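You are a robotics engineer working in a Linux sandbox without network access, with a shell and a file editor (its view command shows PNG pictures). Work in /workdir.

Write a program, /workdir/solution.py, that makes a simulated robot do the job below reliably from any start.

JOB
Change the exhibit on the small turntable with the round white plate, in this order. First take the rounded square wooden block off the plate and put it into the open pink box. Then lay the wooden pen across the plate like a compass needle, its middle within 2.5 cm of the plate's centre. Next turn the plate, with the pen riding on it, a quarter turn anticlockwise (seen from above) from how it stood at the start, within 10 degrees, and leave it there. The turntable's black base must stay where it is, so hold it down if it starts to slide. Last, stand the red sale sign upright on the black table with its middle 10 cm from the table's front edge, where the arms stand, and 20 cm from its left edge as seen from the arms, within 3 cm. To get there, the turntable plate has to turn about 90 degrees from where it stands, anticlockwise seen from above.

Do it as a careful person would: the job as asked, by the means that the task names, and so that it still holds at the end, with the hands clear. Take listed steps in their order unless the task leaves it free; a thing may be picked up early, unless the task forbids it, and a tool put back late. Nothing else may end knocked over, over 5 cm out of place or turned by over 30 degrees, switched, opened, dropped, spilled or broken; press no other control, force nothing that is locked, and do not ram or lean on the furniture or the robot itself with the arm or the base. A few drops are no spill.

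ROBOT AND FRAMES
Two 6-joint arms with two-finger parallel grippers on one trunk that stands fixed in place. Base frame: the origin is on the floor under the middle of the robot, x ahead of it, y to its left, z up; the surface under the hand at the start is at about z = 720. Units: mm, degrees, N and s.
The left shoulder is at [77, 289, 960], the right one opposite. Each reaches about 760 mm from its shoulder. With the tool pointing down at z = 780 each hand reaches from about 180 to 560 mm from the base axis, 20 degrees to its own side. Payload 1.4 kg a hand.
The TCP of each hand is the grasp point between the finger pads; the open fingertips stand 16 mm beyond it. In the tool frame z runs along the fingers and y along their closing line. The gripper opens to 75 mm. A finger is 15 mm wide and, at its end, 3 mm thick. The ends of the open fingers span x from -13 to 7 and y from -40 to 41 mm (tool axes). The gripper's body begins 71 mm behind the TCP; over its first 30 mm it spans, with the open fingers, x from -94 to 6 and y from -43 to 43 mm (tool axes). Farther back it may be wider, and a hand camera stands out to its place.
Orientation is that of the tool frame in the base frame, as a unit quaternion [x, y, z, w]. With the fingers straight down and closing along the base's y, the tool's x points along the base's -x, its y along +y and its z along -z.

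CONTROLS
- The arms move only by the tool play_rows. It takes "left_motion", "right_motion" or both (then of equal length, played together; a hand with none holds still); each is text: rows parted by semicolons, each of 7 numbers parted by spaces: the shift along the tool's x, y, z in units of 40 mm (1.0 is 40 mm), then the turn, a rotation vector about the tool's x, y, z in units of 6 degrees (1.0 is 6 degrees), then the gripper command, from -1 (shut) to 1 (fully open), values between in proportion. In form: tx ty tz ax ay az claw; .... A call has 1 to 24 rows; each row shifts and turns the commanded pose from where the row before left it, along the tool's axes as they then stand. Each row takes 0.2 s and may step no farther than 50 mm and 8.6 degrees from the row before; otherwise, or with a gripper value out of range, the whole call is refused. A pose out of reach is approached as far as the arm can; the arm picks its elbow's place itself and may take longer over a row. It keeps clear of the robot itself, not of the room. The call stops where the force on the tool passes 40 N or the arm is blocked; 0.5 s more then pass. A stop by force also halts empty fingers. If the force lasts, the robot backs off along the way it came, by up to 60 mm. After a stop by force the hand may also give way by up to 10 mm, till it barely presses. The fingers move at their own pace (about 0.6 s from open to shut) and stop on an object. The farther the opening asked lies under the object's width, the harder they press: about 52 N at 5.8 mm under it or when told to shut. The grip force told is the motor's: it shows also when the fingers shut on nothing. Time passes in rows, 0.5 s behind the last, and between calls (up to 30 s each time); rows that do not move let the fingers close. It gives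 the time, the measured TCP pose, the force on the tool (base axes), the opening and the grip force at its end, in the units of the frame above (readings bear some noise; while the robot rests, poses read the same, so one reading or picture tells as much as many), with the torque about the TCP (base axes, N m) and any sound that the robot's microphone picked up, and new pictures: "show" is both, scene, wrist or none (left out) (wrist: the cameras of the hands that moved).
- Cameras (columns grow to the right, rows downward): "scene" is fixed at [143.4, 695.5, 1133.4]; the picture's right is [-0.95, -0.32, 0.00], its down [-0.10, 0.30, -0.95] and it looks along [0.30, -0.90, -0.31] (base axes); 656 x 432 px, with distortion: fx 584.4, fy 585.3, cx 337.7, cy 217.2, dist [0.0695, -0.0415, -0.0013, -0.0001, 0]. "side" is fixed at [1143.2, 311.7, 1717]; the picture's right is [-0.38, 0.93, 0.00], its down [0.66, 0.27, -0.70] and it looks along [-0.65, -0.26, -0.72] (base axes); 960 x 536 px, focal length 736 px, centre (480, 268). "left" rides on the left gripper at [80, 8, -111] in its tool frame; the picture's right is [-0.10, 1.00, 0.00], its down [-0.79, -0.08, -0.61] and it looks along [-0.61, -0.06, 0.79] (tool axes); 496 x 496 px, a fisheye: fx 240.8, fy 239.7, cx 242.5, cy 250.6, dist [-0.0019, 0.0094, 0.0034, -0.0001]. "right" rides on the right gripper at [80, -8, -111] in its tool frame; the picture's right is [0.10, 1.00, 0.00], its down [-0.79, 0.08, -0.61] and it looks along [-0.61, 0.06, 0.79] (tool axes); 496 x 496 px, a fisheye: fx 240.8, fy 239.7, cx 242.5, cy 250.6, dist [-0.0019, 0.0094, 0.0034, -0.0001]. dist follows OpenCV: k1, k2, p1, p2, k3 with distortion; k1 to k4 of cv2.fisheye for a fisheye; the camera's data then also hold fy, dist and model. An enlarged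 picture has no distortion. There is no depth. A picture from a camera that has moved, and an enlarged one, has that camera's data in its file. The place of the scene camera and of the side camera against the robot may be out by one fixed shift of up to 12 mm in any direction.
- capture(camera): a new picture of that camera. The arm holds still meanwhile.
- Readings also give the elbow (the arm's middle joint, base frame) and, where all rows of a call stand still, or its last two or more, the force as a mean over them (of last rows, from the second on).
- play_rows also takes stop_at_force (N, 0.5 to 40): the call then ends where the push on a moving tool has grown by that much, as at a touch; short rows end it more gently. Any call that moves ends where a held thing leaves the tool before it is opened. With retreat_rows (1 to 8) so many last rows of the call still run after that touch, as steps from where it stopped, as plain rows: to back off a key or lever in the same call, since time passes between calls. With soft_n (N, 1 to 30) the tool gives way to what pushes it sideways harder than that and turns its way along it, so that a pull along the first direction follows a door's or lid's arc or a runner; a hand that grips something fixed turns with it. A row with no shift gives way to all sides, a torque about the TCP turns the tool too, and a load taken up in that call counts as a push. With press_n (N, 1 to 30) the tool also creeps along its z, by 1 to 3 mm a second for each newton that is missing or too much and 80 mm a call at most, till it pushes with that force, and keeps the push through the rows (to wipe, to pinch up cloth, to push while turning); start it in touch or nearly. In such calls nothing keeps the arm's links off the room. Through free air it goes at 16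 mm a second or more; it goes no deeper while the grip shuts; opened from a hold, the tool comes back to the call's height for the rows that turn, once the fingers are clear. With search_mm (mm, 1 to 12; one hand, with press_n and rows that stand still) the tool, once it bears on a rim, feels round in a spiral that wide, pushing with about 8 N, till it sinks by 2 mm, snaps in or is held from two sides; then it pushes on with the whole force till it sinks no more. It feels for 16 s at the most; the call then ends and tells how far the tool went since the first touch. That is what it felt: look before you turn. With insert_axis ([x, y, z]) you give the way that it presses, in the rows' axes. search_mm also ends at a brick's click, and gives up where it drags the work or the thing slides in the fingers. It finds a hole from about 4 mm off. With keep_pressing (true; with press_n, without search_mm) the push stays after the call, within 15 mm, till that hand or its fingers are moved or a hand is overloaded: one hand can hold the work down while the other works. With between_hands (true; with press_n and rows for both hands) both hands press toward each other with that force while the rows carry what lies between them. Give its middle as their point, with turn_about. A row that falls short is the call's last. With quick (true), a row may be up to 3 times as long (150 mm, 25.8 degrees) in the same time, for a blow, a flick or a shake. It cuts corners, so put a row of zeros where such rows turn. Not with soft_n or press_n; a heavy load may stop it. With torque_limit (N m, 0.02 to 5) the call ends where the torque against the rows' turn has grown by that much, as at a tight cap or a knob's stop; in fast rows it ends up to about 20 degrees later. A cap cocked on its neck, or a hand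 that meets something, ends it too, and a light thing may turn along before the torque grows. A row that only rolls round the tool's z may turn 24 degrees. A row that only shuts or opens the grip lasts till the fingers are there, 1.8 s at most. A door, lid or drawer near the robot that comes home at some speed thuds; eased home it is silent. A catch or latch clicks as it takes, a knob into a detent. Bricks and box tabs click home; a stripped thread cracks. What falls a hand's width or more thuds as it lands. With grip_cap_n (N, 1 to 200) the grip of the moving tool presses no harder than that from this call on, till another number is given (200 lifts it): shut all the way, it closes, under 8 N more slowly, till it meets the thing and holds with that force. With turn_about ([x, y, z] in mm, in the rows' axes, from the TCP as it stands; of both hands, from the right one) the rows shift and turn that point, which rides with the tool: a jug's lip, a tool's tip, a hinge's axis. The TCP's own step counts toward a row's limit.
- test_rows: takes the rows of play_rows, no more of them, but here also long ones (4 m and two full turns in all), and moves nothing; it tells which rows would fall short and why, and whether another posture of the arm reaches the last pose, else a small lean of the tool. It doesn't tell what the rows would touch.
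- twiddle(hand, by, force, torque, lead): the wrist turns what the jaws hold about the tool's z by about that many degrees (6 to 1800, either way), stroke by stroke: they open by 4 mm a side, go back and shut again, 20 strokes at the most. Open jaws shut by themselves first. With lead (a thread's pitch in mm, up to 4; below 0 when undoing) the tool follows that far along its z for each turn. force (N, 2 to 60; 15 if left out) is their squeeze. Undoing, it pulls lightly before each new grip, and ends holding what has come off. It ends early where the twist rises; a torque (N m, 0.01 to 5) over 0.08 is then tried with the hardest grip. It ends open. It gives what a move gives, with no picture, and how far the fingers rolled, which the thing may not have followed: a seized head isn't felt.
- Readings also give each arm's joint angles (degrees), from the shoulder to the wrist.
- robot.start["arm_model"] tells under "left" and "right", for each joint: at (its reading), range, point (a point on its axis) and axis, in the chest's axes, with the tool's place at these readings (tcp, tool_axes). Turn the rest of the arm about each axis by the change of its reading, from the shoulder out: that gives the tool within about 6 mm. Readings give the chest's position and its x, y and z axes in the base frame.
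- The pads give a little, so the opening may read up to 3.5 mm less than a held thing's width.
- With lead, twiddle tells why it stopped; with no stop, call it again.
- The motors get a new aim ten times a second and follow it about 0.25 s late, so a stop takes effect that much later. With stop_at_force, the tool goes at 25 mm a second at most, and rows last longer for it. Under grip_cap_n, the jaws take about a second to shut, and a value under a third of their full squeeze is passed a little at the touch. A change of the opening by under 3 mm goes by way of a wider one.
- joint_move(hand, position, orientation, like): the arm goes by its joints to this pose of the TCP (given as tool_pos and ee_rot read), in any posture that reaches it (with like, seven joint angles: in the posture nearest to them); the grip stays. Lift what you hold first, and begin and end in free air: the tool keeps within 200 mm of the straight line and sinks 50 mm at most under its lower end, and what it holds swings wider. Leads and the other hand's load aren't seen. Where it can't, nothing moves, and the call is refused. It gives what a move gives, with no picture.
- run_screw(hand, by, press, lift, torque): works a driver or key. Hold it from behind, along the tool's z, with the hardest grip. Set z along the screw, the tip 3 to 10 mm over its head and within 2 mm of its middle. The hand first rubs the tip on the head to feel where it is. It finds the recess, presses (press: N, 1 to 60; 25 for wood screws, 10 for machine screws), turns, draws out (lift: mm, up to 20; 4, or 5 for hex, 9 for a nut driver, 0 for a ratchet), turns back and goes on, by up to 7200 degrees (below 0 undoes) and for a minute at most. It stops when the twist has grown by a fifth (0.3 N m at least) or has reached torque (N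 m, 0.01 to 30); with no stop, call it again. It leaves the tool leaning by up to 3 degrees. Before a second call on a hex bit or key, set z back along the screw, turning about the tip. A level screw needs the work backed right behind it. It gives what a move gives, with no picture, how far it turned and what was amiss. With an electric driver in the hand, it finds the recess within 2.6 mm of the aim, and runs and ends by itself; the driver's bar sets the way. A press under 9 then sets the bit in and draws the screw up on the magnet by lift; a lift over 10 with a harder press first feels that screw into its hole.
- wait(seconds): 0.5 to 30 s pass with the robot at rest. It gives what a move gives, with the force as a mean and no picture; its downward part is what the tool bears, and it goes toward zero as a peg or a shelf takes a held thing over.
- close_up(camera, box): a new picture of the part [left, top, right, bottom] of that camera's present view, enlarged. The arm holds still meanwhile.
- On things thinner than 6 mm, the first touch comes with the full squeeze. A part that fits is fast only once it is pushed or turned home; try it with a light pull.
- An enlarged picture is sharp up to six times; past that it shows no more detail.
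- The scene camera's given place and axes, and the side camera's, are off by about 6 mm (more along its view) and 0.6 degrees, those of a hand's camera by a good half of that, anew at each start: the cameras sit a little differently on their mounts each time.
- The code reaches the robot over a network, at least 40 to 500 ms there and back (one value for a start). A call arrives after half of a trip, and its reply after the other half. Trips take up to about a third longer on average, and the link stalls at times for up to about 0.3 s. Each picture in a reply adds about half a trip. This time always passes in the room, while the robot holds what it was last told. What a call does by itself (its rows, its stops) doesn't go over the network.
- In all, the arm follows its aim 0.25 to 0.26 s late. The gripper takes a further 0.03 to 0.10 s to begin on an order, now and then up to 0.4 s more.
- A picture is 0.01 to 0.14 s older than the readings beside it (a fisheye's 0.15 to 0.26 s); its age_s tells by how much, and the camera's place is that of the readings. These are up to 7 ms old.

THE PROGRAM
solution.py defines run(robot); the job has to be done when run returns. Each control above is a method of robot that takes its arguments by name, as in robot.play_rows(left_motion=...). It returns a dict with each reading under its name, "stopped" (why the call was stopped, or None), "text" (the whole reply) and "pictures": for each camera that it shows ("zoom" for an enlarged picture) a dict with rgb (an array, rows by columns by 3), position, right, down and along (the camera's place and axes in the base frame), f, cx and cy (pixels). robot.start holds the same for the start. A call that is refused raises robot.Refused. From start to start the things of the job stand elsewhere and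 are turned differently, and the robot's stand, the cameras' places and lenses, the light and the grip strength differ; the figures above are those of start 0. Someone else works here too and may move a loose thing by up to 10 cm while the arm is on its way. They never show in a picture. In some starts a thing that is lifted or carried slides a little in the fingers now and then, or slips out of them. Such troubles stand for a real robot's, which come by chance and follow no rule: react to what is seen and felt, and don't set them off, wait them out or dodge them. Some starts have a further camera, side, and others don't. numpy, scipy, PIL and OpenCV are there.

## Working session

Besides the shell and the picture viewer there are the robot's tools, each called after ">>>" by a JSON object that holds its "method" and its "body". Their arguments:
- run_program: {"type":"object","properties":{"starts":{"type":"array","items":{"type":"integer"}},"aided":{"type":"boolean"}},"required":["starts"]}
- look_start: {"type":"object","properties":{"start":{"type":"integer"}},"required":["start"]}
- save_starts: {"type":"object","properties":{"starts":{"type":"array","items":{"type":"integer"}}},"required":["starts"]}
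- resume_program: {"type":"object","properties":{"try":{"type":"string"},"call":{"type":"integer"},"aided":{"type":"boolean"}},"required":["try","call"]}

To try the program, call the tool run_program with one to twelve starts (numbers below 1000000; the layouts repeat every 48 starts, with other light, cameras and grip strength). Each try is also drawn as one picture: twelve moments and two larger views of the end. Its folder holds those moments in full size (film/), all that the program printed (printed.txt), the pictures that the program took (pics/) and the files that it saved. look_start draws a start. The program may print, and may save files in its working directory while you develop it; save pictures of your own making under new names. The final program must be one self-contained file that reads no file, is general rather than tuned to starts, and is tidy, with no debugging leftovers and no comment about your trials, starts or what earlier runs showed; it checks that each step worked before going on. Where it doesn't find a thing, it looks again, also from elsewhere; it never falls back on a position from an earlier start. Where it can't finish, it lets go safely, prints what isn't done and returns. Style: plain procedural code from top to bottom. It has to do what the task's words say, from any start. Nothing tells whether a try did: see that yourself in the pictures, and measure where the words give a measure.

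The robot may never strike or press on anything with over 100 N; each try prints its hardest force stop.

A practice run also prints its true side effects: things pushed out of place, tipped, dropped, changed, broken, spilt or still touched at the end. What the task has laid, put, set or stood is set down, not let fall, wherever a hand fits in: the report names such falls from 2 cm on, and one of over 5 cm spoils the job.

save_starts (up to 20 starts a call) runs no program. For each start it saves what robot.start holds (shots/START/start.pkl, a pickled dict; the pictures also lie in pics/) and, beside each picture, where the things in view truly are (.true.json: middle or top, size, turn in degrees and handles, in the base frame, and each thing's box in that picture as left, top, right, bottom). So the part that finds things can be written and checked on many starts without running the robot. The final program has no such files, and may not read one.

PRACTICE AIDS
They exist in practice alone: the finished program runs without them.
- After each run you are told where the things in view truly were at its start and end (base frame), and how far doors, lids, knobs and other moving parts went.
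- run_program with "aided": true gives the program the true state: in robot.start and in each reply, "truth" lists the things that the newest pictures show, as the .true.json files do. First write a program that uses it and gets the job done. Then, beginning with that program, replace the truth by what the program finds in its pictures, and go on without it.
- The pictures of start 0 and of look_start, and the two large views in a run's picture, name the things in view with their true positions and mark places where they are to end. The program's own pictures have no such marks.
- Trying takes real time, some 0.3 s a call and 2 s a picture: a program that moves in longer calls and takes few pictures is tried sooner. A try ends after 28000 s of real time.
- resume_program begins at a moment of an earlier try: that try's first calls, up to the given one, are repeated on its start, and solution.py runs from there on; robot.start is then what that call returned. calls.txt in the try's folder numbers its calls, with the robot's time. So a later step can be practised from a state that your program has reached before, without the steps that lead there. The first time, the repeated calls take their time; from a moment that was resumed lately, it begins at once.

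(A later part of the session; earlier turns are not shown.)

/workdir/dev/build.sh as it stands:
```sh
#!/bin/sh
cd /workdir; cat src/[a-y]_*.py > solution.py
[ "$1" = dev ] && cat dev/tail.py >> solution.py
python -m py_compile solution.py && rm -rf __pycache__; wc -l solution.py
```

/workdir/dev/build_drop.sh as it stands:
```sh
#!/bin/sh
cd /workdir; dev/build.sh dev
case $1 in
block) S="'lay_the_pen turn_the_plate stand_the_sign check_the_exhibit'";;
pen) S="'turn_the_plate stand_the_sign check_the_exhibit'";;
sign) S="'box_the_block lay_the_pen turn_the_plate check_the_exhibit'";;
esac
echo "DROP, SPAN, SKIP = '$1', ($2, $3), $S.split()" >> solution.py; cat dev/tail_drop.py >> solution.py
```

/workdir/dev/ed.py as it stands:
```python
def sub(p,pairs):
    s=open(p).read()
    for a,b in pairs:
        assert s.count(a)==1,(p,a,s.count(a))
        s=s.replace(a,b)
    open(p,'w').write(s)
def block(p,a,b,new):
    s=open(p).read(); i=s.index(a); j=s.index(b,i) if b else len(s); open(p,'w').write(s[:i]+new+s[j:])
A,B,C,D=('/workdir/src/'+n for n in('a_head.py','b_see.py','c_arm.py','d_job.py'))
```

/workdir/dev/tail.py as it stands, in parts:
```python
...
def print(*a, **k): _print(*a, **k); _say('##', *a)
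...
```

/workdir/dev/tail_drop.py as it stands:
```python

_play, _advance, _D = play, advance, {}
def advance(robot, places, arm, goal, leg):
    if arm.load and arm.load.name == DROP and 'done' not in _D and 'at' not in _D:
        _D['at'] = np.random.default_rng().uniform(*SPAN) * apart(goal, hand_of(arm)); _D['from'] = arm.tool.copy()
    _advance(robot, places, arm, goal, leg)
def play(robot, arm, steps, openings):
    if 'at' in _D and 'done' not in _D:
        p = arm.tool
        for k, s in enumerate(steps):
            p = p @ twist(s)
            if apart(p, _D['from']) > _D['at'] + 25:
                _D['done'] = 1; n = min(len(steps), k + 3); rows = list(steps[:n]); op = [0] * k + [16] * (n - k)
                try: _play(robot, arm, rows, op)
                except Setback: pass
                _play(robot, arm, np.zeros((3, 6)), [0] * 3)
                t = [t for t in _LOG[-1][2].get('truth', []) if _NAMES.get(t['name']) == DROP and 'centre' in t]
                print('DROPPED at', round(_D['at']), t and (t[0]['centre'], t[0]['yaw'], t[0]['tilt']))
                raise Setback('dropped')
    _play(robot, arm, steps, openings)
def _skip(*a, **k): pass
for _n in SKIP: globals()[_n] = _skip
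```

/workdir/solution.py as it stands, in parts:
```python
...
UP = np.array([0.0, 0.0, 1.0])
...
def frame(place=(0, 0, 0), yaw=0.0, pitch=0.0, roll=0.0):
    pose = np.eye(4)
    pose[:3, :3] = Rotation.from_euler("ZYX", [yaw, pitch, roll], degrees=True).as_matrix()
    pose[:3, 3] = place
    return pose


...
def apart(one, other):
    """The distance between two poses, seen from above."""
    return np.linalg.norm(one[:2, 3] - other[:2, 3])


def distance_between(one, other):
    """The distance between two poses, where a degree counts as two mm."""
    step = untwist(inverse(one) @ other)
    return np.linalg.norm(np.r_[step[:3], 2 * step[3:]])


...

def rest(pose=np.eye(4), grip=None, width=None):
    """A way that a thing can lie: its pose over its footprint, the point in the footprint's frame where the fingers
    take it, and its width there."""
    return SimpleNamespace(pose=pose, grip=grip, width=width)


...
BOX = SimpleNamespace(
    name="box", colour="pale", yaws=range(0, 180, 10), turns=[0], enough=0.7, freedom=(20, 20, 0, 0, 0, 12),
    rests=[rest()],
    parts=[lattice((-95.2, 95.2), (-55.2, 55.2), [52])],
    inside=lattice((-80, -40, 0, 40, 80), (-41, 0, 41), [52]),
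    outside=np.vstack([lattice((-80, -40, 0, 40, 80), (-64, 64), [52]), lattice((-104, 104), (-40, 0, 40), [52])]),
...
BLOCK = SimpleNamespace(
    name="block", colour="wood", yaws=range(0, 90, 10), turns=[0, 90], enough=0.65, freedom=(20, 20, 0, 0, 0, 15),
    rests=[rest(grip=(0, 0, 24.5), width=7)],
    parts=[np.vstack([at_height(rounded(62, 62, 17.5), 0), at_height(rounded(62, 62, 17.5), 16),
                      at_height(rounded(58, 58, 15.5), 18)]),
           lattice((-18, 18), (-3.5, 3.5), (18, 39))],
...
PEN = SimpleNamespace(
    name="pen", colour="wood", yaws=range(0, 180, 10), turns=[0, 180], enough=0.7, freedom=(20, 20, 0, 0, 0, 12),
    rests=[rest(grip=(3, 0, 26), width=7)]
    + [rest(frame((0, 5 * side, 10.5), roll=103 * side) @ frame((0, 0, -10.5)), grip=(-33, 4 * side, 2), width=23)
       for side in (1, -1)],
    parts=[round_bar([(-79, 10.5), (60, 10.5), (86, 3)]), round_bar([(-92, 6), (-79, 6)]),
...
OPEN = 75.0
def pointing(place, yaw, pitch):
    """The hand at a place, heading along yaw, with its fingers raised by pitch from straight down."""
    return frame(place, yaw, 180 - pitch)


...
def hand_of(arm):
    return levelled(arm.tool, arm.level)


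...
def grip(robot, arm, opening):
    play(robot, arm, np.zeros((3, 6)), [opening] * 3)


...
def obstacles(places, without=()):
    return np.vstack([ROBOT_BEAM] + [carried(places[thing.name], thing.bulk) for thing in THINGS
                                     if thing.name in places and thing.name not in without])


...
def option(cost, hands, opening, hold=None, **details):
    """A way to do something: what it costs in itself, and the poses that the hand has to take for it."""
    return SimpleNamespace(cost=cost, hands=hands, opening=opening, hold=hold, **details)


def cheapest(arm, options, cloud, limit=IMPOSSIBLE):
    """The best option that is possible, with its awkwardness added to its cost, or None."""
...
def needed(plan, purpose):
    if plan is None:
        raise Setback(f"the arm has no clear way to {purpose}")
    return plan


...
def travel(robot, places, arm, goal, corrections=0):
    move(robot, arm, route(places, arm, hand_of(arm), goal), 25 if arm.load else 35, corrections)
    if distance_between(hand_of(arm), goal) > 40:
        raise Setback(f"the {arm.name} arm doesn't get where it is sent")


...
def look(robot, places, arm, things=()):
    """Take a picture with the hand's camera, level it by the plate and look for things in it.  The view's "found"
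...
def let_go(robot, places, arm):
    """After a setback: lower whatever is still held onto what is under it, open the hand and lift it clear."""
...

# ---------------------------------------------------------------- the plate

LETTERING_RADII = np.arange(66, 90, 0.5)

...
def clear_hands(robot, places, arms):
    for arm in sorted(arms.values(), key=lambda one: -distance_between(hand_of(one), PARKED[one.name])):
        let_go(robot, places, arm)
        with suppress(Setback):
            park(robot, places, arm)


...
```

View /workdir/dev/o.png

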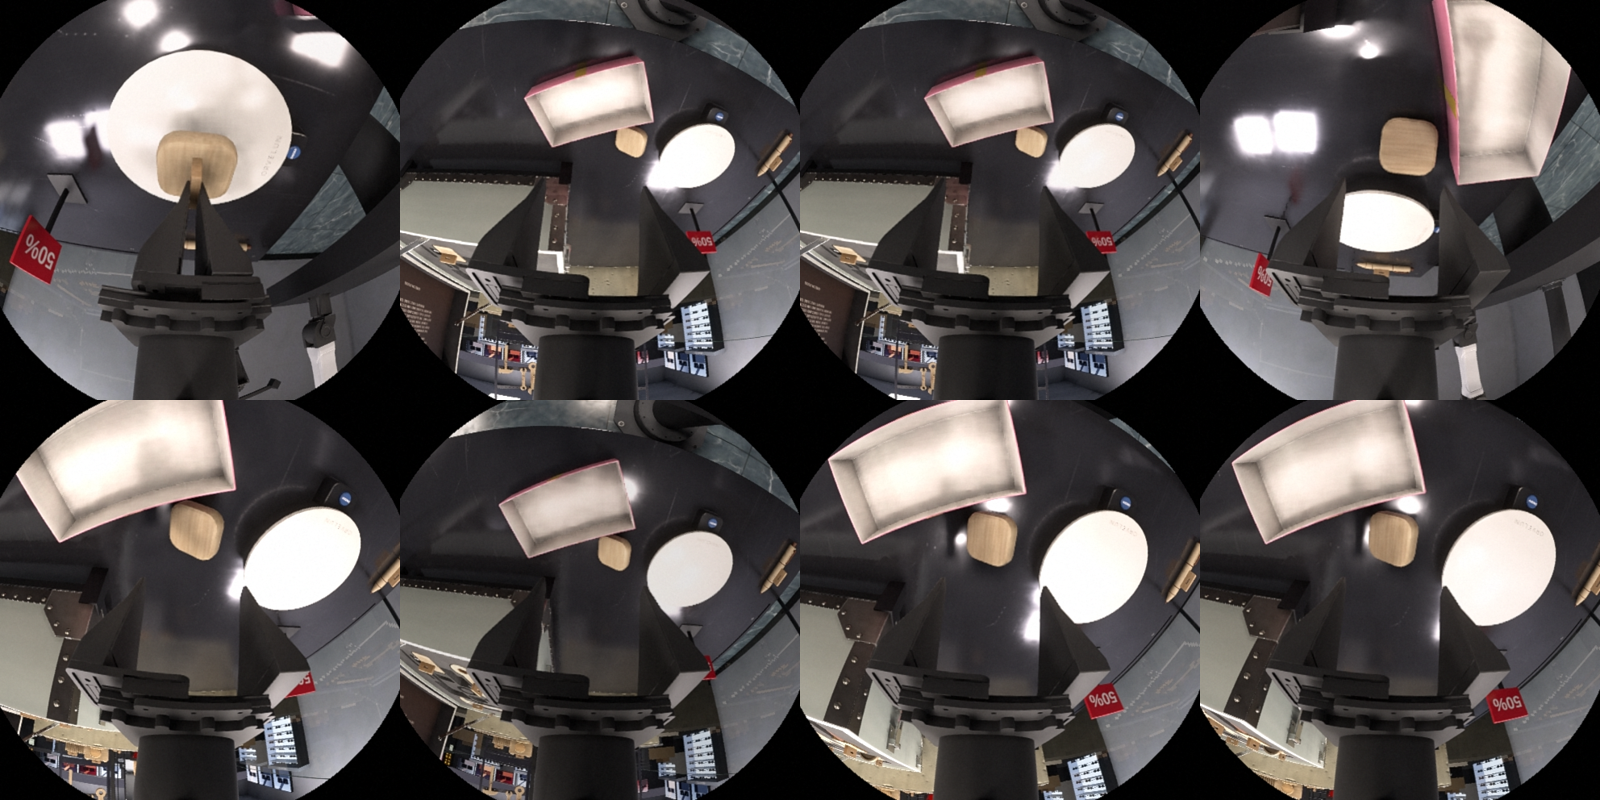

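```bash
cd /workdir; python3 - <<'EOF'
exec(open('dev/ed.py').read())
sub(A,[('''def rest(pose=np.eye(4), grip=None, width=None):
    """A way that a thing can lie: its pose over its footprint, the point in the footprint's frame where the fingers
    take it, and its width there."""
    return SimpleNamespace(pose=pose, grip=grip, width=width)
''','''def rest(pose=np.eye(4), grip=None, width=None):
    """A way that a thing can lie: its pose over its footprint, the point in the footprint's frame where the fingers
    take it, and its width there."""
    return SimpleNamespace(pose=pose, grip=grip, width=width)
''')])
sub(D,[('''# ---------------------------------------------------------------- the plate

''','''# ---------------------------------------------------------------- a block or pen that has tumbled

def views_round(robot, places, arm, place):
    """Close views of a place from three sides."""
    views = []
    for _ in range(3):
        options = []
        for yaw, pitch in product(range(0, 360, 20), (-45, -30, -10, 10, 25)):
            hand = pointing(place, yaw, pitch) @ frame((-40, 0, -90))
            sameness = sum(max(0, 140 - apart(hand @ view.mount, view.tool @ view.mount)) for view in views)
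            options.append(option(sameness + distance_between(hand, hand_of(arm)) / 15, [hand], OPEN))
        travel(robot, places, arm, needed(cheapest(arm, options, obstacles(places)), "a close view").hands[0])
        views.append(look(robot, places, arm, [BOX] if apart(places["box"], frame(place)) < 200 else []))
    return views


# ---------------------------------------------------------------- the plate

''')])
EOF
cat > dev/tail_study.py <<'EOF'

def attempt(robot, places, arms, plate, step):
    try:
        step(robot, places, arms, plate); return True
    except Setback as e:
        print('setback', e)
        if str(e) != 'dropped' and 'left the tool' not in str(e):
            clear_hands(robot, places, arms); return attempt(robot, places, arms, plate, step) if _D.setdefault('n', []).append(1) or len(_D['n']) < 3 else False
        thing = BLOCK if DROP == 'block' else PEN
        arm = [a for a in arms.values() if a.load][0]
        let_go(robot, places, arm); grip(robot, arm, OPEN)
        place = places[thing.name][:3, 3] + 20 * UP
        V = views_round(robot, places, arm, place)
        _pk.dump((V, places, place, arm.name, thing.name, _TRUE.get('now')), open('study.pkl', 'wb'))
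        return False
EOF
dev/build_drop.sh block 0.25 0.85; cat dev/tail_study.py >> solution.py
```

```text
1247 solution.py
```

>>> {"method": "run_program", "body": {"starts": [142,143,144,145,146,147,148,149,150,151,152,153], "aided": true}}

```text
start 142: the program ran to its end; ended at 69 s after 35 calls; force stops 0; side effects: soap tipped; soap was dropped, not set down; picture: runs/026_start142/film.png
truly, at the start (base frame, mm): wooden soap bar middle [430.0, -10.0, 782.0], turned -90.0 degrees; gift box top [382.0, -197.0, 724.0], turned -16.0 degrees; wooden pen middle [338.0, 178.0, 741.0], turned 0.0 degrees; show turntable top top [430.0, 0.0, 762.0], turned -90.0 degrees; turntable plate middle [430.0, 0.0, 758.0], turned to 0.0 degrees (shut 0.0, open 360.0); sale sign middle [648.0, 206.0, 805.0], turned -90.0 degrees; display table front strip top [355.0, -250.0, 720.0], turned -90.0 degrees; show turntable middle [411.0, 0.0, 736.0], turned -90.0 degrees; turntable key middle [318.0, 0.0, 745.0], slid to -0.0 (shut 0.0, open 3.0); gift box middle [382.0, -197.0, 746.0], turned -16.0 degrees
truly, at the end (base frame, mm): wooden soap bar middle [422.0, -126.0, 751.0], turned 68.0 degrees; gift box top [382.0, -198.0, 724.0], turned -16.0 degrees; wooden pen middle [338.0, 178.0, 741.0], turned 0.0 degrees; show turntable top top [430.0, 0.0, 762.0], turned -90.0 degrees; turntable plate middle [430.0, 0.0, 758.0], turned to -0.0 degrees (shut 0.0, open 360.0); sale sign middle [648.0, 206.0, 805.0], turned -90.0 degrees; display table front strip top [355.0, -250.0, 720.0], turned -90.0 degrees; show turntable middle [411.0, 0.0, 736.0], turned -90.0 degrees; gift box middle [382.0, -198.0, 746.0], turned -16.0 degrees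; near case latch middle [683.0, -274.0, 888.0], turned to 176.0 degrees (shut 0.0, open 176.0); turntable key middle [318.0, 0.0, 745.0], slid to -0.0 (shut 0.0, open 3.0); near stay arm middle [538.0, -644.0, 982.0], turned to -0.0 degrees (shut -4.0, open 175.0); wooden perfume bottle middle [656.0, -604.0, 928.0], turned 92.0 degrees; large wooden spanner middle [737.0, -468.0, 931.0], turned 1.0 degrees
truly, parts that move: turntable plate turns from 0 (shut) to 360 (open) degrees: 0 at the start, 0 to 0 on the way, -0 at the end; turntable key slides from 0 (shut) to 3 (open) mm: -0 at the start, -0 to -0 on the way, -0 at the end; near case latch turns from 0 (shut) to 176 (open) degrees: 176 at the start, 176 to 176 on the way, 176 at the end; near stay arm turns from -4 (shut) to 175 (open) degrees: -0 at the start, -0 to -0 on the way, -0 at the end
DROPPED at 124 ([422.0, -126.0, 751.0], 68.0, 90)
setback dropped
not done: box the block,  skip,  skip,  skip,  skip
calls 35 pictures 12 cpu 6

start 143: the program ran to its end; ended at 65 s after 38 calls; force stops 0; side effects: soap tipped; soap was dropped, not set down; picture: runs/026_start143/film.png
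truly, at the start (base frame, mm): wooden soap bar middle [430.0, -110.0, 782.0], turned -90.0 degrees; gift box top [301.0, -372.0, 724.0], turned 94.0 degrees; wooden pen middle [412.0, 215.0, 741.0], turned 0.0 degrees; show turntable top top [430.0, -100.0, 762.0], turned -90.0 degrees; turntable plate middle [430.0, -100.0, 758.0], turned to 0.0 degrees (shut 0.0, open 360.0); sale sign middle [608.0, 77.0, 805.0], turned -90.0 degrees; display table front strip top [355.0, -350.0, 720.0], turned -90.0 degrees; show turntable middle [411.0, -100.0, 736.0], turned -90.0 degrees; turntable key middle [318.0, -100.0, 745.0], slid to -0.0 (shut 0.0, open 3.0); gift box middle [301.0, -372.0, 746.0], turned 94.0 degrees
truly, at the end (base frame, mm): wooden soap bar middle [290.0, -344.0, 750.0], turned 49.0 degrees; gift box top [301.0, -372.0, 724.0], turned 94.0 degrees; wooden pen middle [412.0, 215.0, 741.0], turned 0.0 degrees; show turntable top top [430.0, -100.0, 762.0], turned -91.0 degrees; turntable plate middle [430.0, -100.0, 758.0], turned to -1.0 degrees (shut 0.0, open 360.0); sale sign middle [608.0, 77.0, 805.0], turned -90.0 degrees; display table front strip top [355.0, -350.0, 720.0], turned -90.0 degrees; show turntable middle [411.0, -100.0, 736.0], turned -90.0 degrees; gift box middle [301.0, -372.0, 746.0], turned 94.0 degrees; turntable key middle [318.0, -100.0, 745.0], slid to -0.0 (shut 0.0, open 3.0); near case latch middle [683.0, -374.0, 888.0], turned to 176.0 degrees (shut 0.0, open 176.0)
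truly, parts that move: turntable plate turns from 0 (shut) to 360 (open) degrees: 0 at the start, -1 to 0 on the way, -1 at the end; turntable key slides from 0 (shut) to 3 (open) mm: -0 at the start, -0 to -0 on the way, -0 at the end; near case latch turns from 0 (shut) to 176 (open) degrees: 176 at the start, 176 to 176 on the way, 176 at the end
DROPPED at 221 ([290.0, -344.0, 750.0], 49.0, 122)
setback dropped
not done: box the block,  skip,  skip,  skip,  skip
calls 38 pictures 12 cpu 7

start 144: the program ran to its end; ended at 62 s after 36 calls; force stops 0; side effects: soap was dropped, not set down; picture: runs/026_start144/film.png
truly, at the start (base frame, mm): wooden soap bar middle [430.0, -60.0, 782.0], turned -90.0 degrees; gift box top [357.0, -353.0, 724.0], turned 156.0 degrees; wooden pen middle [468.0, 128.0, 741.0], turned 0.0 degrees; show turntable top top [430.0, -50.0, 762.0], turned -90.0 degrees; turntable plate middle [430.0, -50.0, 758.0], turned to 0.0 degrees (shut 0.0, open 360.0); sale sign middle [600.0, -12.0, 805.0], turned -90.0 degrees; display table front strip top [355.0, -300.0, 720.0], turned -90.0 degrees; show turntable middle [411.0, -50.0, 736.0], turned -90.0 degrees; turntable key middle [318.0, -50.0, 745.0], slid to -0.0 (shut 0.0, open 3.0); gift box middle [357.0, -353.0, 746.0], turned 156.0 degrees; near case latch middle [683.0, -324.0, 888.0], turned to 176.0 degrees (shut 0.0, open 176.0)
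truly, at the end (base frame, mm): wooden soap bar middle [319.0, -132.0, 739.0], turned -49.0 degrees; gift box top [357.0, -353.0, 724.0], turned 156.0 degrees; wooden pen middle [468.0, 128.0, 741.0], turned 0.0 degrees; show turntable top top [430.0, -50.0, 762.0], turned -95.0 degrees; turntable plate middle [430.0, -50.0, 758.0], turned to -5.0 degrees (shut 0.0, open 360.0); sale sign middle [600.0, -12.0, 805.0], turned -90.0 degrees; display table front strip top [355.0, -300.0, 720.0], turned -90.0 degrees; show turntable middle [411.0, -50.0, 736.0], turned -90.0 degrees; gift box middle [357.0, -353.0, 746.0], turned 156.0 degrees; turntable key middle [318.0, -50.0, 745.0], slid to -0.0 (shut 0.0, open 3.0); near case latch middle [683.0, -324.0, 888.0], turned to 176.0 degrees (shut 0.0, open 176.0); near stay arm middle [538.0, -694.0, 982.0], turned to -0.0 degrees (shut -4.0, open 175.0)
truly, parts that move: turntable plate turns from 0 (shut) to 360 (open) degrees: 0 at the start, -5 to 0.2 on the way, -5 at the end; turntable key slides from 0 (shut) to 3 (open) mm: -0 at the start, -0 to -0 on the way, -0 at the end; near case latch turns from 0 (shut) to 176 (open) degrees: 176 at the start, 176 to 176 on the way, 176 at the end; near stay arm turns from -4 (shut) to 175 (open) degrees: -0 at the start, -0 to -0 on the way, -0 at the end
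DROPPED at 103 ([319.0, -132.0, 739.0], -49.0, 0)
setback dropped
not done: box the block,  skip,  skip,  skip,  skip
calls 36 pictures 12 cpu 6

start 145: the program ran to its end; ended at 66 s after 39 calls; force stops 0; side effects: soap tipped; soap was dropped, not set down; picture: runs/026_start145/film.png
truly, at the start (base frame, mm): wooden soap bar middle [430.0, -60.0, 782.0], turned -90.0 degrees; gift box top [384.0, -394.0, 724.0], turned -29.0 degrees; wooden pen middle [434.0, 246.0, 741.0], turned 0.0 degrees; show turntable top top [430.0, -50.0, 762.0], turned -90.0 degrees; turntable plate middle [430.0, -50.0, 758.0], turned to 0.0 degrees (shut 0.0, open 360.0); sale sign middle [569.0, -31.0, 805.0], turned -90.0 degrees; display table front strip top [355.0, -300.0, 720.0], turned -90.0 degrees; show turntable middle [411.0, -50.0, 736.0], turned -90.0 degrees; turntable key middle [318.0, -50.0, 745.0], slid to -0.0 (shut 0.0, open 3.0); gift box middle [384.0, -394.0, 746.0], turned -29.0 degrees; near case latch middle [683.0, -324.0, 888.0], turned to 176.0 degrees (shut 0.0, open 176.0)
truly, at the end (base frame, mm): wooden soap bar middle [376.0, -246.0, 738.0], turned 69.0 degrees; gift box top [384.0, -394.0, 724.0], turned -29.0 degrees; wooden pen middle [434.0, 246.0, 741.0], turned 0.0 degrees; show turntable top top [430.0, -50.0, 762.0], turned -90.0 degrees; turntable plate middle [430.0, -50.0, 758.0], turned to -0.4 degrees (shut 0.0, open 360.0); sale sign middle [569.0, -31.0, 805.0], turned -90.0 degrees; display table front strip top [355.0, -300.0, 720.0], turned -90.0 degrees; show turntable middle [411.0, -50.0, 736.0], turned -90.0 degrees; gift box middle [384.0, -394.0, 746.0], turned -29.0 degrees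; turntable key middle [318.0, -50.0, 745.0], slid to -0.0 (shut 0.0, open 3.0); near case latch middle [683.0, -324.0, 888.0], turned to 176.0 degrees (shut 0.0, open 176.0); near stay arm middle [538.0, -694.0, 982.0], turned to -0.0 degrees (shut -4.0, open 175.0)
truly, parts that move: turntable plate turns from 0 (shut) to 360 (open) degrees: 0 at the start, -0.4 to 0 on the way, -0.4 at the end; turntable key slides from 0 (shut) to 3 (open) mm: -0 at the start, -0 to -0 on the way, -0 at the end; near case latch turns from 0 (shut) to 176 (open) degrees: 176 at the start, 176 to 176 on the way, 176 at the end; near stay arm turns from -4 (shut) to 175 (open) degrees: -0 at the start, -0 to -0 on the way, -0 at the end
DROPPED at 108 ([376.0, -246.0, 738.0], 69.0, 143)
setback dropped
not done: box the block,  skip,  skip,  skip,  skip
calls 39 pictures 12 cpu 6

start 146: the program ran to its end; ended at 71 s after 37 calls; force stops 0; side effects: none; picture: runs/026_start146/film.png
truly, at the start (base frame, mm): wooden soap bar middle [430.0, -10.0, 782.0], turned -90.0 degrees; gift box top [304.0, -289.0, 724.0], turned 44.0 degrees; wooden pen middle [317.0, 143.0, 741.0], turned 0.0 degrees; show turntable top top [430.0, 0.0, 762.0], turned -90.0 degrees; turntable plate middle [430.0, 0.0, 758.0], turned to 0.0 degrees (shut 0.0, open 360.0); sale sign middle [606.0, -13.0, 805.0], turned -90.0 degrees; display table front strip top [355.0, -250.0, 720.0], turned -90.0 degrees; show turntable middle [411.0, 0.0, 736.0], turned -90.0 degrees; gift box middle [304.0, -289.0, 746.0], turned 44.0 degrees; turntable key middle [318.0, 0.0, 745.0], slid to -0.0 (shut 0.0, open 3.0); near case latch middle [683.0, -274.0, 888.0], turned to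 176.0 degrees (shut 0.0, open 176.0)
truly, at the end (base frame, mm): wooden soap bar middle [342.0, -202.0, 791.0], turned -110.0 degrees; gift box top [304.0, -289.0, 724.0], turned 44.0 degrees; wooden pen middle [317.0, 143.0, 741.0], turned 0.0 degrees; show turntable top top [430.0, 0.0, 762.0], turned -90.0 degrees; turntable plate middle [430.0, 0.0, 758.0], turned to 0.1 degrees (shut 0.0, open 360.0); sale sign middle [606.0, -13.0, 805.0], turned -90.0 degrees; display table front strip top [355.0, -250.0, 720.0], turned -90.0 degrees; show turntable middle [411.0, 0.0, 736.0], turned -90.0 degrees; gift box middle [304.0, -289.0, 746.0], turned 44.0 degrees; near case latch middle [683.0, -274.0, 888.0], turned to 176.0 degrees (shut 0.0, open 176.0); turntable key middle [318.0, 0.0, 745.0], slid to -0.0 (shut 0.0, open 3.0); near stay arm middle [538.0, -644.0, 982.0], turned to -0.0 degrees (shut -4.0, open 175.0); wooden perfume bottle middle [656.0, -604.0, 928.0], turned 92.0 degrees; large wooden spanner middle [737.0, -468.0, 931.0], turned 1.0 degrees
truly, parts that move: turntable plate turns from 0 (shut) to 360 (open) degrees: 0 at the start, 0 to 0.1 on the way, 0.1 at the end; turntable key slides from 0 (shut) to 3 (open) mm: -0 at the start, -0 to -0 on the way, -0 at the end; near case latch turns from 0 (shut) to 176 (open) degrees: 176 at the start, 176 to 176 on the way, 176 at the end; near stay arm turns from -4 (shut) to 175 (open) degrees: -0 at the start, -0 to -0 on the way, -0 at the end
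DROPPED at 202 ([342.0, -202.0, 791.0], -110.0, 0)
setback dropped
not done: box the block,  skip,  skip,  skip,  skip
calls 37 pictures 12 cpu 8

start 147: the program ran to its end; ended at 59 s after 36 calls; force stops 0; side effects: soap was dropped, not set down; picture: runs/026_start147/film.png
truly, at the start (base frame, mm): wooden soap bar middle [430.0, -110.0, 782.0], turned -90.0 degrees; gift box top [337.0, -400.0, 724.0], turned -5.0 degrees; wooden pen middle [321.0, 122.0, 741.0], turned 0.0 degrees; show turntable top top [430.0, -100.0, 762.0], turned -90.0 degrees; turntable plate middle [430.0, -100.0, 758.0], turned to 0.0 degrees (shut 0.0, open 360.0); sale sign middle [672.0, 37.0, 805.0], turned -90.0 degrees; display table front strip top [355.0, -350.0, 720.0], turned -90.0 degrees; show turntable middle [411.0, -100.0, 736.0], turned -90.0 degrees; gift box middle [337.0, -400.0, 746.0], turned -5.0 degrees; turntable key middle [318.0, -100.0, 745.0], slid to -0.0 (shut 0.0, open 3.0); near case latch middle [683.0, -374.0, 888.0], turned to 176.0 degrees (shut 0.0, open 176.0)
truly, at the end (base frame, mm): wooden soap bar middle [396.0, -226.0, 739.0], turned -114.0 degrees; gift box top [337.0, -400.0, 724.0], turned -5.0 degrees; wooden pen middle [321.0, 122.0, 741.0], turned 0.0 degrees; show turntable top top [430.0, -100.0, 762.0], turned -90.0 degrees; turntable plate middle [430.0, -100.0, 758.0], turned to 0.2 degrees (shut 0.0, open 360.0); sale sign middle [672.0, 37.0, 805.0], turned -90.0 degrees; display table front strip top [355.0, -350.0, 720.0], turned -90.0 degrees; show turntable middle [411.0, -100.0, 736.0], turned -90.0 degrees; gift box middle [337.0, -400.0, 746.0], turned -5.0 degrees; turntable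 key middle [318.0, -100.0, 745.0], slid to -0.0 (shut 0.0, open 3.0); near case latch middle [683.0, -374.0, 888.0], turned to 176.0 degrees (shut 0.0, open 176.0)
truly, parts that move: turntable plate turns from 0 (shut) to 360 (open) degrees: 0 at the start, 0 to 0.2 on the way, 0.2 at the end; turntable key slides from 0 (shut) to 3 (open) mm: -0 at the start, -0 to -0 on the way, -0 at the end; near case latch turns from 0 (shut) to 176 (open) degrees: 176 at the start, 176 to 176 on the way, 176 at the end
DROPPED at 120 ([396.0, -226.0, 739.0], -114.0, 0)
setback dropped
not done: box the block,  skip,  skip,  skip,  skip
calls 36 pictures 12 cpu 7

start 148: the program ran to its end; ended at 68 s after 37 calls; force stops 0; side effects: soap tipped; soap was dropped, not set down; picture: runs/026_start148/film.png
truly, at the start (base frame, mm): wooden soap bar middle [430.0, -10.0, 782.0], turned -90.0 degrees; gift box top [289.0, -322.0, 724.0], turned -33.0 degrees; wooden pen middle [397.0, 124.0, 741.0], turned 0.0 degrees; show turntable top top [430.0, 0.0, 762.0], turned -90.0 degrees; turntable plate middle [430.0, 0.0, 758.0], turned to 0.0 degrees (shut 0.0, open 360.0); sale sign middle [651.0, -20.0, 805.0], turned -90.0 degrees; display table front strip top [355.0, -250.0, 720.0], turned -90.0 degrees; show turntable middle [411.0, 0.0, 736.0], turned -90.0 degrees; turntable key middle [318.0, 0.0, 745.0], slid to -0.0 (shut 0.0, open 3.0); gift box middle [289.0, -322.0, 746.0], turned -33.0 degrees
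truly, at the end (base frame, mm): wooden soap bar middle [281.0, -341.0, 743.0], turned 58.0 degrees; gift box top [289.0, -322.0, 724.0], turned -33.0 degrees; wooden pen middle [397.0, 124.0, 741.0], turned 0.0 degrees; show turntable top top [430.0, 0.0, 762.0], turned -90.0 degrees; turntable plate middle [430.0, 0.0, 758.0], turned to -0.1 degrees (shut 0.0, open 360.0); sale sign middle [651.0, -20.0, 805.0], turned -90.0 degrees; display table front strip top [355.0, -250.0, 720.0], turned -90.0 degrees; show turntable middle [411.0, 0.0, 736.0], turned -90.0 degrees; gift box middle [289.0, -322.0, 746.0], turned -33.0 degrees; near case latch middle [683.0, -274.0, 888.0], turned to 176.0 degrees (shut 0.0, open 176.0); turntable key middle [318.0, 0.0, 745.0], slid to -0.0 (shut 0.0, open 3.0); near stay arm middle [538.0, -644.0, 982.0], turned to -0.0 degrees (shut -4.0, open 175.0); wooden perfume bottle middle [657.0, -604.0, 928.0], turned 92.0 degrees; large wooden spanner middle [738.0, -468.0, 931.0], turned 1.0 degrees
truly, parts that move: turntable plate turns from 0 (shut) to 360 (open) degrees: 0 at the start, -0.1 to 0 on the way, -0.1 at the end; turntable key slides from 0 (shut) to 3 (open) mm: -0 at the start, -0 to -0 on the way, -0 at the end; near case latch turns from 0 (shut) to 176 (open) degrees: 176 at the start, 176 to 176 on the way, 176 at the end; near stay arm turns from -4 (shut) to 175 (open) degrees: -0 at the start, -0 to -0 on the way, -0 at the end
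DROPPED at 293 ([281.0, -341.0, 743.0], 58.0, 180)
setback dropped
not done: box the block,  skip,  skip,  skip,  skip
calls 37 pictures 12 cpu 8

start 149: the program ran to its end; ended at 71 s after 40 calls; force stops 0; side effects: soap was dropped, not set down; picture: runs/026_start149/film.png
truly, at the start (base frame, mm): wooden soap bar middle [430.0, -60.0, 782.0], turned -90.0 degrees; gift box top [345.0, -305.0, 724.0], turned 115.0 degrees; wooden pen middle [371.0, 240.0, 741.0], turned 0.0 degrees; show turntable top top [430.0, -50.0, 762.0], turned -90.0 degrees; turntable plate middle [430.0, -50.0, 758.0], turned to 0.0 degrees (shut 0.0, open 360.0); sale sign middle [662.0, 78.0, 805.0], turned -90.0 degrees; display table front strip top [355.0, -300.0, 720.0], turned -90.0 degrees; show turntable middle [411.0, -50.0, 736.0], turned -90.0 degrees; gift box middle [345.0, -305.0, 746.0], turned 115.0 degrees; turntable key middle [318.0, -50.0, 745.0], slid to -0.0 (shut 0.0, open 3.0); near case latch middle [683.0, -324.0, 888.0], turned to 176.0 degrees (shut 0.0, open 176.0)
truly, at the end (base frame, mm): wooden soap bar middle [348.0, -283.0, 743.0], turned -171.0 degrees; gift box top [345.0, -305.0, 724.0], turned 115.0 degrees; wooden pen middle [371.0, 240.0, 741.0], turned 0.0 degrees; show turntable top top [430.0, -50.0, 762.0], turned -90.0 degrees; turntable plate middle [430.0, -50.0, 758.0], turned to 0.1 degrees (shut 0.0, open 360.0); sale sign middle [662.0, 78.0, 805.0], turned -90.0 degrees; display table front strip top [355.0, -300.0, 720.0], turned -90.0 degrees; show turntable middle [411.0, -50.0, 736.0], turned -90.0 degrees; gift box middle [345.0, -305.0, 746.0], turned 115.0 degrees; turntable key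 middle [318.0, -50.0, 745.0], slid to -0.0 (shut 0.0, open 3.0); near case latch middle [683.0, -324.0, 888.0], turned to 176.0 degrees (shut 0.0, open 176.0); near stay arm middle [538.0, -694.0, 982.0], turned to -0.0 degrees (shut -4.0, open 175.0)
truly, parts that move: turntable plate turns from 0 (shut) to 360 (open) degrees: 0 at the start, 0 to 0.1 on the way, 0.1 at the end; turntable key slides from 0 (shut) to 3 (open) mm: -0 at the start, -0 to -0 on the way, -0 at the end; near case latch turns from 0 (shut) to 176 (open) degrees: 176 at the start, 176 to 176 on the way, 176 at the end; near stay arm turns from -4 (shut) to 175 (open) degrees: -0 at the start, -0 to -0 on the way, -0 at the end
DROPPED at 234 ([348.0, -283.0, 743.0], -171.0, 0)
setback dropped
not done: box the block,  skip,  skip,  skip,  skip
calls 40 pictures 12 cpu 7

start 150: the program ran to its end; ended at 78 s after 38 calls; force stops 0; side effects: soap was dropped, not set down; picture: runs/026_start150/film.png
truly, at the start (base frame, mm): wooden soap bar middle [430.0, -60.0, 782.0], turned -90.0 degrees; gift box top [360.0, -344.0, 724.0], turned 148.0 degrees; wooden pen middle [330.0, 190.0, 741.0], turned 0.0 degrees; show turntable top top [430.0, -50.0, 762.0], turned -90.0 degrees; turntable plate middle [430.0, -50.0, 758.0], turned to 0.0 degrees (shut 0.0, open 360.0); sale sign middle [529.0, 103.0, 805.0], turned -90.0 degrees; display table front strip top [355.0, -300.0, 720.0], turned -90.0 degrees; show turntable middle [411.0, -50.0, 736.0], turned -90.0 degrees; turntable key middle [318.0, -50.0, 745.0], slid to -0.0 (shut 0.0, open 3.0); gift box middle [360.0, -344.0, 746.0], turned 148.0 degrees; near case latch middle [683.0, -324.0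, 888.0], turned to 176.0 degrees (shut 0.0, open 176.0)
truly, at the end (base frame, mm): wooden soap bar middle [382.0, -222.0, 739.0], turned -139.0 degrees; gift box top [360.0, -344.0, 724.0], turned 148.0 degrees; wooden pen middle [330.0, 190.0, 741.0], turned 0.0 degrees; show turntable top top [430.0, -50.0, 762.0], turned -90.0 degrees; turntable plate middle [430.0, -50.0, 758.0], turned to -0.3 degrees (shut 0.0, open 360.0); sale sign middle [529.0, 103.0, 805.0], turned -90.0 degrees; display table front strip top [355.0, -300.0, 720.0], turned -90.0 degrees; show turntable middle [411.0, -50.0, 736.0], turned -90.0 degrees; gift box middle [360.0, -344.0, 746.0], turned 148.0 degrees; turntable key middle [318.0, -50.0, 745.0], slid to -0.0 (shut 0.0, open 3.0); near case latch middle [683.0, -324.0, 888.0], turned to 176.0 degrees (shut 0.0, open 176.0); near stay arm middle [538.0, -694.0, 982.0], turned to -0.0 degrees (shut -4.0, open 175.0)
truly, parts that move: turntable plate turns from 0 (shut) to 360 (open) degrees: 0 at the start, -0.3 to 0 on the way, -0.3 at the end; turntable key slides from 0 (shut) to 3 (open) mm: -0 at the start, -0 to -0 on the way, -0 at the end; near case latch turns from 0 (shut) to 176 (open) degrees: 176 at the start, 176 to 176 on the way, 176 at the end; near stay arm turns from -4 (shut) to 175 (open) degrees: -0 at the start, -0 to -0 on the way, -0 at the end
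DROPPED at 153 ([382.0, -222.0, 739.0], -139.0, 0)
setback dropped
not done: box the block,  skip,  skip,  skip,  skip
calls 38 pictures 12 cpu 6

start 151: the program ran to its end; ended at 62 s after 38 calls; force stops 0; side effects: soap tipped; soap was dropped, not set down; picture: runs/026_start151/film.png
truly, at the start (base frame, mm): wooden soap bar middle [430.0, -60.0, 782.0], turned -90.0 degrees; gift box top [288.0, -247.0, 724.0], turned 169.0 degrees; wooden pen middle [457.0, 219.0, 741.0], turned 0.0 degrees; show turntable top top [430.0, -50.0, 762.0], turned -90.0 degrees; turntable plate middle [430.0, -50.0, 758.0], turned to 0.0 degrees (shut 0.0, open 360.0); sale sign middle [559.0, 141.0, 805.0], turned -90.0 degrees; display table front strip top [355.0, -300.0, 720.0], turned -90.0 degrees; show turntable middle [411.0, -50.0, 736.0], turned -90.0 degrees; turntable key middle [318.0, -50.0, 745.0], slid to -0.0 (shut 0.0, open 3.0); gift box middle [288.0, -247.0, 746.0], turned 169.0 degrees; near case latch middle [683.0, -324.0, 888.0], turned to 176.0 degrees (shut 0.0, open 176.0)
truly, at the end (base frame, mm): wooden soap bar middle [356.0, -142.0, 746.0], turned 33.0 degrees; gift box top [288.0, -247.0, 724.0], turned 169.0 degrees; wooden pen middle [457.0, 219.0, 741.0], turned 0.0 degrees; show turntable top top [430.0, -50.0, 762.0], turned -89.0 degrees; turntable plate middle [430.0, -50.0, 758.0], turned to 0.9 degrees (shut 0.0, open 360.0); sale sign middle [559.0, 141.0, 805.0], turned -90.0 degrees; display table front strip top [355.0, -300.0, 720.0], turned -90.0 degrees; show turntable middle [411.0, -50.0, 736.0], turned -90.0 degrees; gift box middle [288.0, -247.0, 746.0], turned 169.0 degrees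; turntable key middle [318.0, -50.0, 745.0], slid to -0.0 (shut 0.0, open 3.0); near case latch middle [683.0, -324.0, 888.0], turned to 176.0 degrees (shut 0.0, open 176.0); near stay arm middle [538.0, -694.0, 982.0], turned to -0.0 degrees (shut -4.0, open 175.0)
truly, parts that move: turntable plate turns from 0 (shut) to 360 (open) degrees: 0 at the start, -0.3 to 0.9 on the way, 0.9 at the end; turntable key slides from 0 (shut) to 3 (open) mm: -0 at the start, -0 to -0 on the way, -0 at the end; near case latch turns from 0 (shut) to 176 (open) degrees: 176 at the start, 176 to 176 on the way, 176 at the end; near stay arm turns from -4 (shut) to 175 (open) degrees: -0 at the start, -0 to -0 on the way, -0 at the end
DROPPED at 160 ([356.0, -142.0, 746.0], 33.0, 122)
setback dropped
not done: box the block,  skip,  skip,  skip,  skip
calls 38 pictures 12 cpu 8

start 152: the program ran to its end; ended at 63 s after 41 calls; force stops 0; side effects: none; picture: runs/026_start152/film.png
truly, at the start (base frame, mm): wooden soap bar middle [480.0, -10.0, 782.0], turned -90.0 degrees; gift box top [431.0, -166.0, 724.0], turned -178.0 degrees; wooden pen middle [425.0, 148.0, 741.0], turned 0.0 degrees; show turntable top top [480.0, 0.0, 762.0], turned -90.0 degrees; turntable plate middle [480.0, 0.0, 758.0], turned to 0.0 degrees (shut 0.0, open 360.0); sale sign middle [748.0, 127.0, 805.0], turned -90.0 degrees; display table front strip top [405.0, -250.0, 720.0], turned -90.0 degrees; show turntable middle [461.0, 0.0, 736.0], turned -90.0 degrees; turntable key middle [368.0, 0.0, 745.0], slid to -0.0 (shut 0.0, open 3.0); gift box middle [431.0, -166.0, 746.0], turned -178.0 degrees
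truly, at the end (base frame, mm): wooden soap bar middle [448.0, -65.0, 782.0], turned -131.0 degrees; gift box top [431.0, -166.0, 724.0], turned -178.0 degrees; wooden pen middle [425.0, 148.0, 741.0], turned 0.0 degrees; show turntable top top [480.0, 0.0, 762.0], turned -89.0 degrees; turntable plate middle [480.0, 0.0, 758.0], turned to 0.6 degrees (shut 0.0, open 360.0); sale sign middle [748.0, 127.0, 805.0], turned -90.0 degrees; display table front strip top [405.0, -250.0, 720.0], turned -90.0 degrees; show turntable middle [461.0, 0.0, 736.0], turned -90.0 degrees; gift box middle [431.0, -166.0, 746.0], turned -178.0 degrees; turntable key middle [368.0, 0.0, 745.0], slid to -0.0 (shut 0.0, open 3.0); near case latch middle [733.0, -274.0, 888.0], turned to 176.0 degrees (shut 0.0, open 176.0); near stay arm middle [588.0, -644.0, 982.0], turned to -0.0 degrees (shut -4.0, open 175.0)
truly, parts that move: turntable plate turns from 0 (shut) to 360 (open) degrees: 0 at the start, -0.1 to 0.6 on the way, 0.6 at the end; turntable key slides from 0 (shut) to 3 (open) mm: -0 at the start, -0 to -0 on the way, -0 at the end; near case latch turns from 0 (shut) to 176 (open) degrees: 176 at the start, 176 to 176 on the way, 176 at the end; near stay arm turns from -4 (shut) to 175 (open) degrees: -0 at the start, -0 to -0 on the way, -0 at the end
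DROPPED at 89 ([448.0, -65.0, 782.0], -131.0, 0)
setback dropped
not done: box the block,  skip,  skip,  skip,  skip
calls 41 pictures 13 cpu 7

start 153: the program ran to its end; ended at 62 s after 38 calls; force stops 0; side effects: soap was dropped, not set down; picture: runs/026_start153/film.png
truly, at the start (base frame, mm): wooden soap bar middle [430.0, 40.0, 782.0], turned -90.0 degrees; gift box top [303.0, -279.0, 724.0], turned -140.0 degrees; wooden pen middle [352.0, 179.0, 741.0], turned 0.0 degrees; show turntable top top [430.0, 50.0, 762.0], turned -90.0 degrees; turntable plate middle [430.0, 50.0, 758.0], turned to 0.0 degrees (shut 0.0, open 360.0); sale sign middle [714.0, 154.0, 805.0], turned -90.0 degrees; display table front strip top [355.0, -200.0, 720.0], turned -90.0 degrees; show turntable middle [411.0, 50.0, 736.0], turned -90.0 degrees; turntable key middle [318.0, 50.0, 745.0], slid to -0.0 (shut 0.0, open 3.0); gift box middle [303.0, -279.0, 746.0], turned -140.0 degrees; near case latch middle [683.0, -224.0, 888.0], turned to 176.0 degrees (shut 0.0, open 176.0)
truly, at the end (base frame, mm): wooden soap bar middle [350.0, -124.0, 739.0], turned -101.0 degrees; gift box top [303.0, -279.0, 724.0], turned -140.0 degrees; wooden pen middle [352.0, 179.0, 741.0], turned 0.0 degrees; show turntable top top [430.0, 50.0, 762.0], turned -90.0 degrees; turntable plate middle [430.0, 50.0, 758.0], turned to -0.0 degrees (shut 0.0, open 360.0); sale sign middle [714.0, 154.0, 805.0], turned -90.0 degrees; display table front strip top [355.0, -200.0, 720.0], turned -90.0 degrees; show turntable middle [411.0, 50.0, 736.0], turned -90.0 degrees; gift box middle [303.0, -279.0, 746.0], turned -140.0 degrees; turntable key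 middle [318.0, 50.0, 745.0], slid to -0.0 (shut 0.0, open 3.0); near stay arm middle [538.0, -594.0, 982.0], turned to -0.0 degrees (shut -4.0, open 175.0); near case latch middle [683.0, -224.0, 888.0], turned to 176.0 degrees (shut 0.0, open 176.0); large wooden spanner middle [738.0, -418.0, 931.0], turned 1.0 degrees
truly, parts that move: turntable plate turns from 0 (shut) to 360 (open) degrees: 0 at the start, 0 to 0 on the way, -0 at the end; turntable key slides from 0 (shut) to 3 (open) mm: -0 at the start, -0 to -0 on the way, -0 at the end; near case latch turns from 0 (shut) to 176 (open) degrees: 176 at the start, 176 to 176 on the way, 176 at the end; near stay arm turns from -4 (shut) to 175 (open) degrees: -0 at the start, -0 to -0 on the way, -0 at the end
DROPPED at 177 ([350.0, -124.0, 739.0], -101.0, 0)
setback dropped
not done: box the block,  skip,  skip,  skip,  skip
calls 38 pictures 12 cpu 7
```

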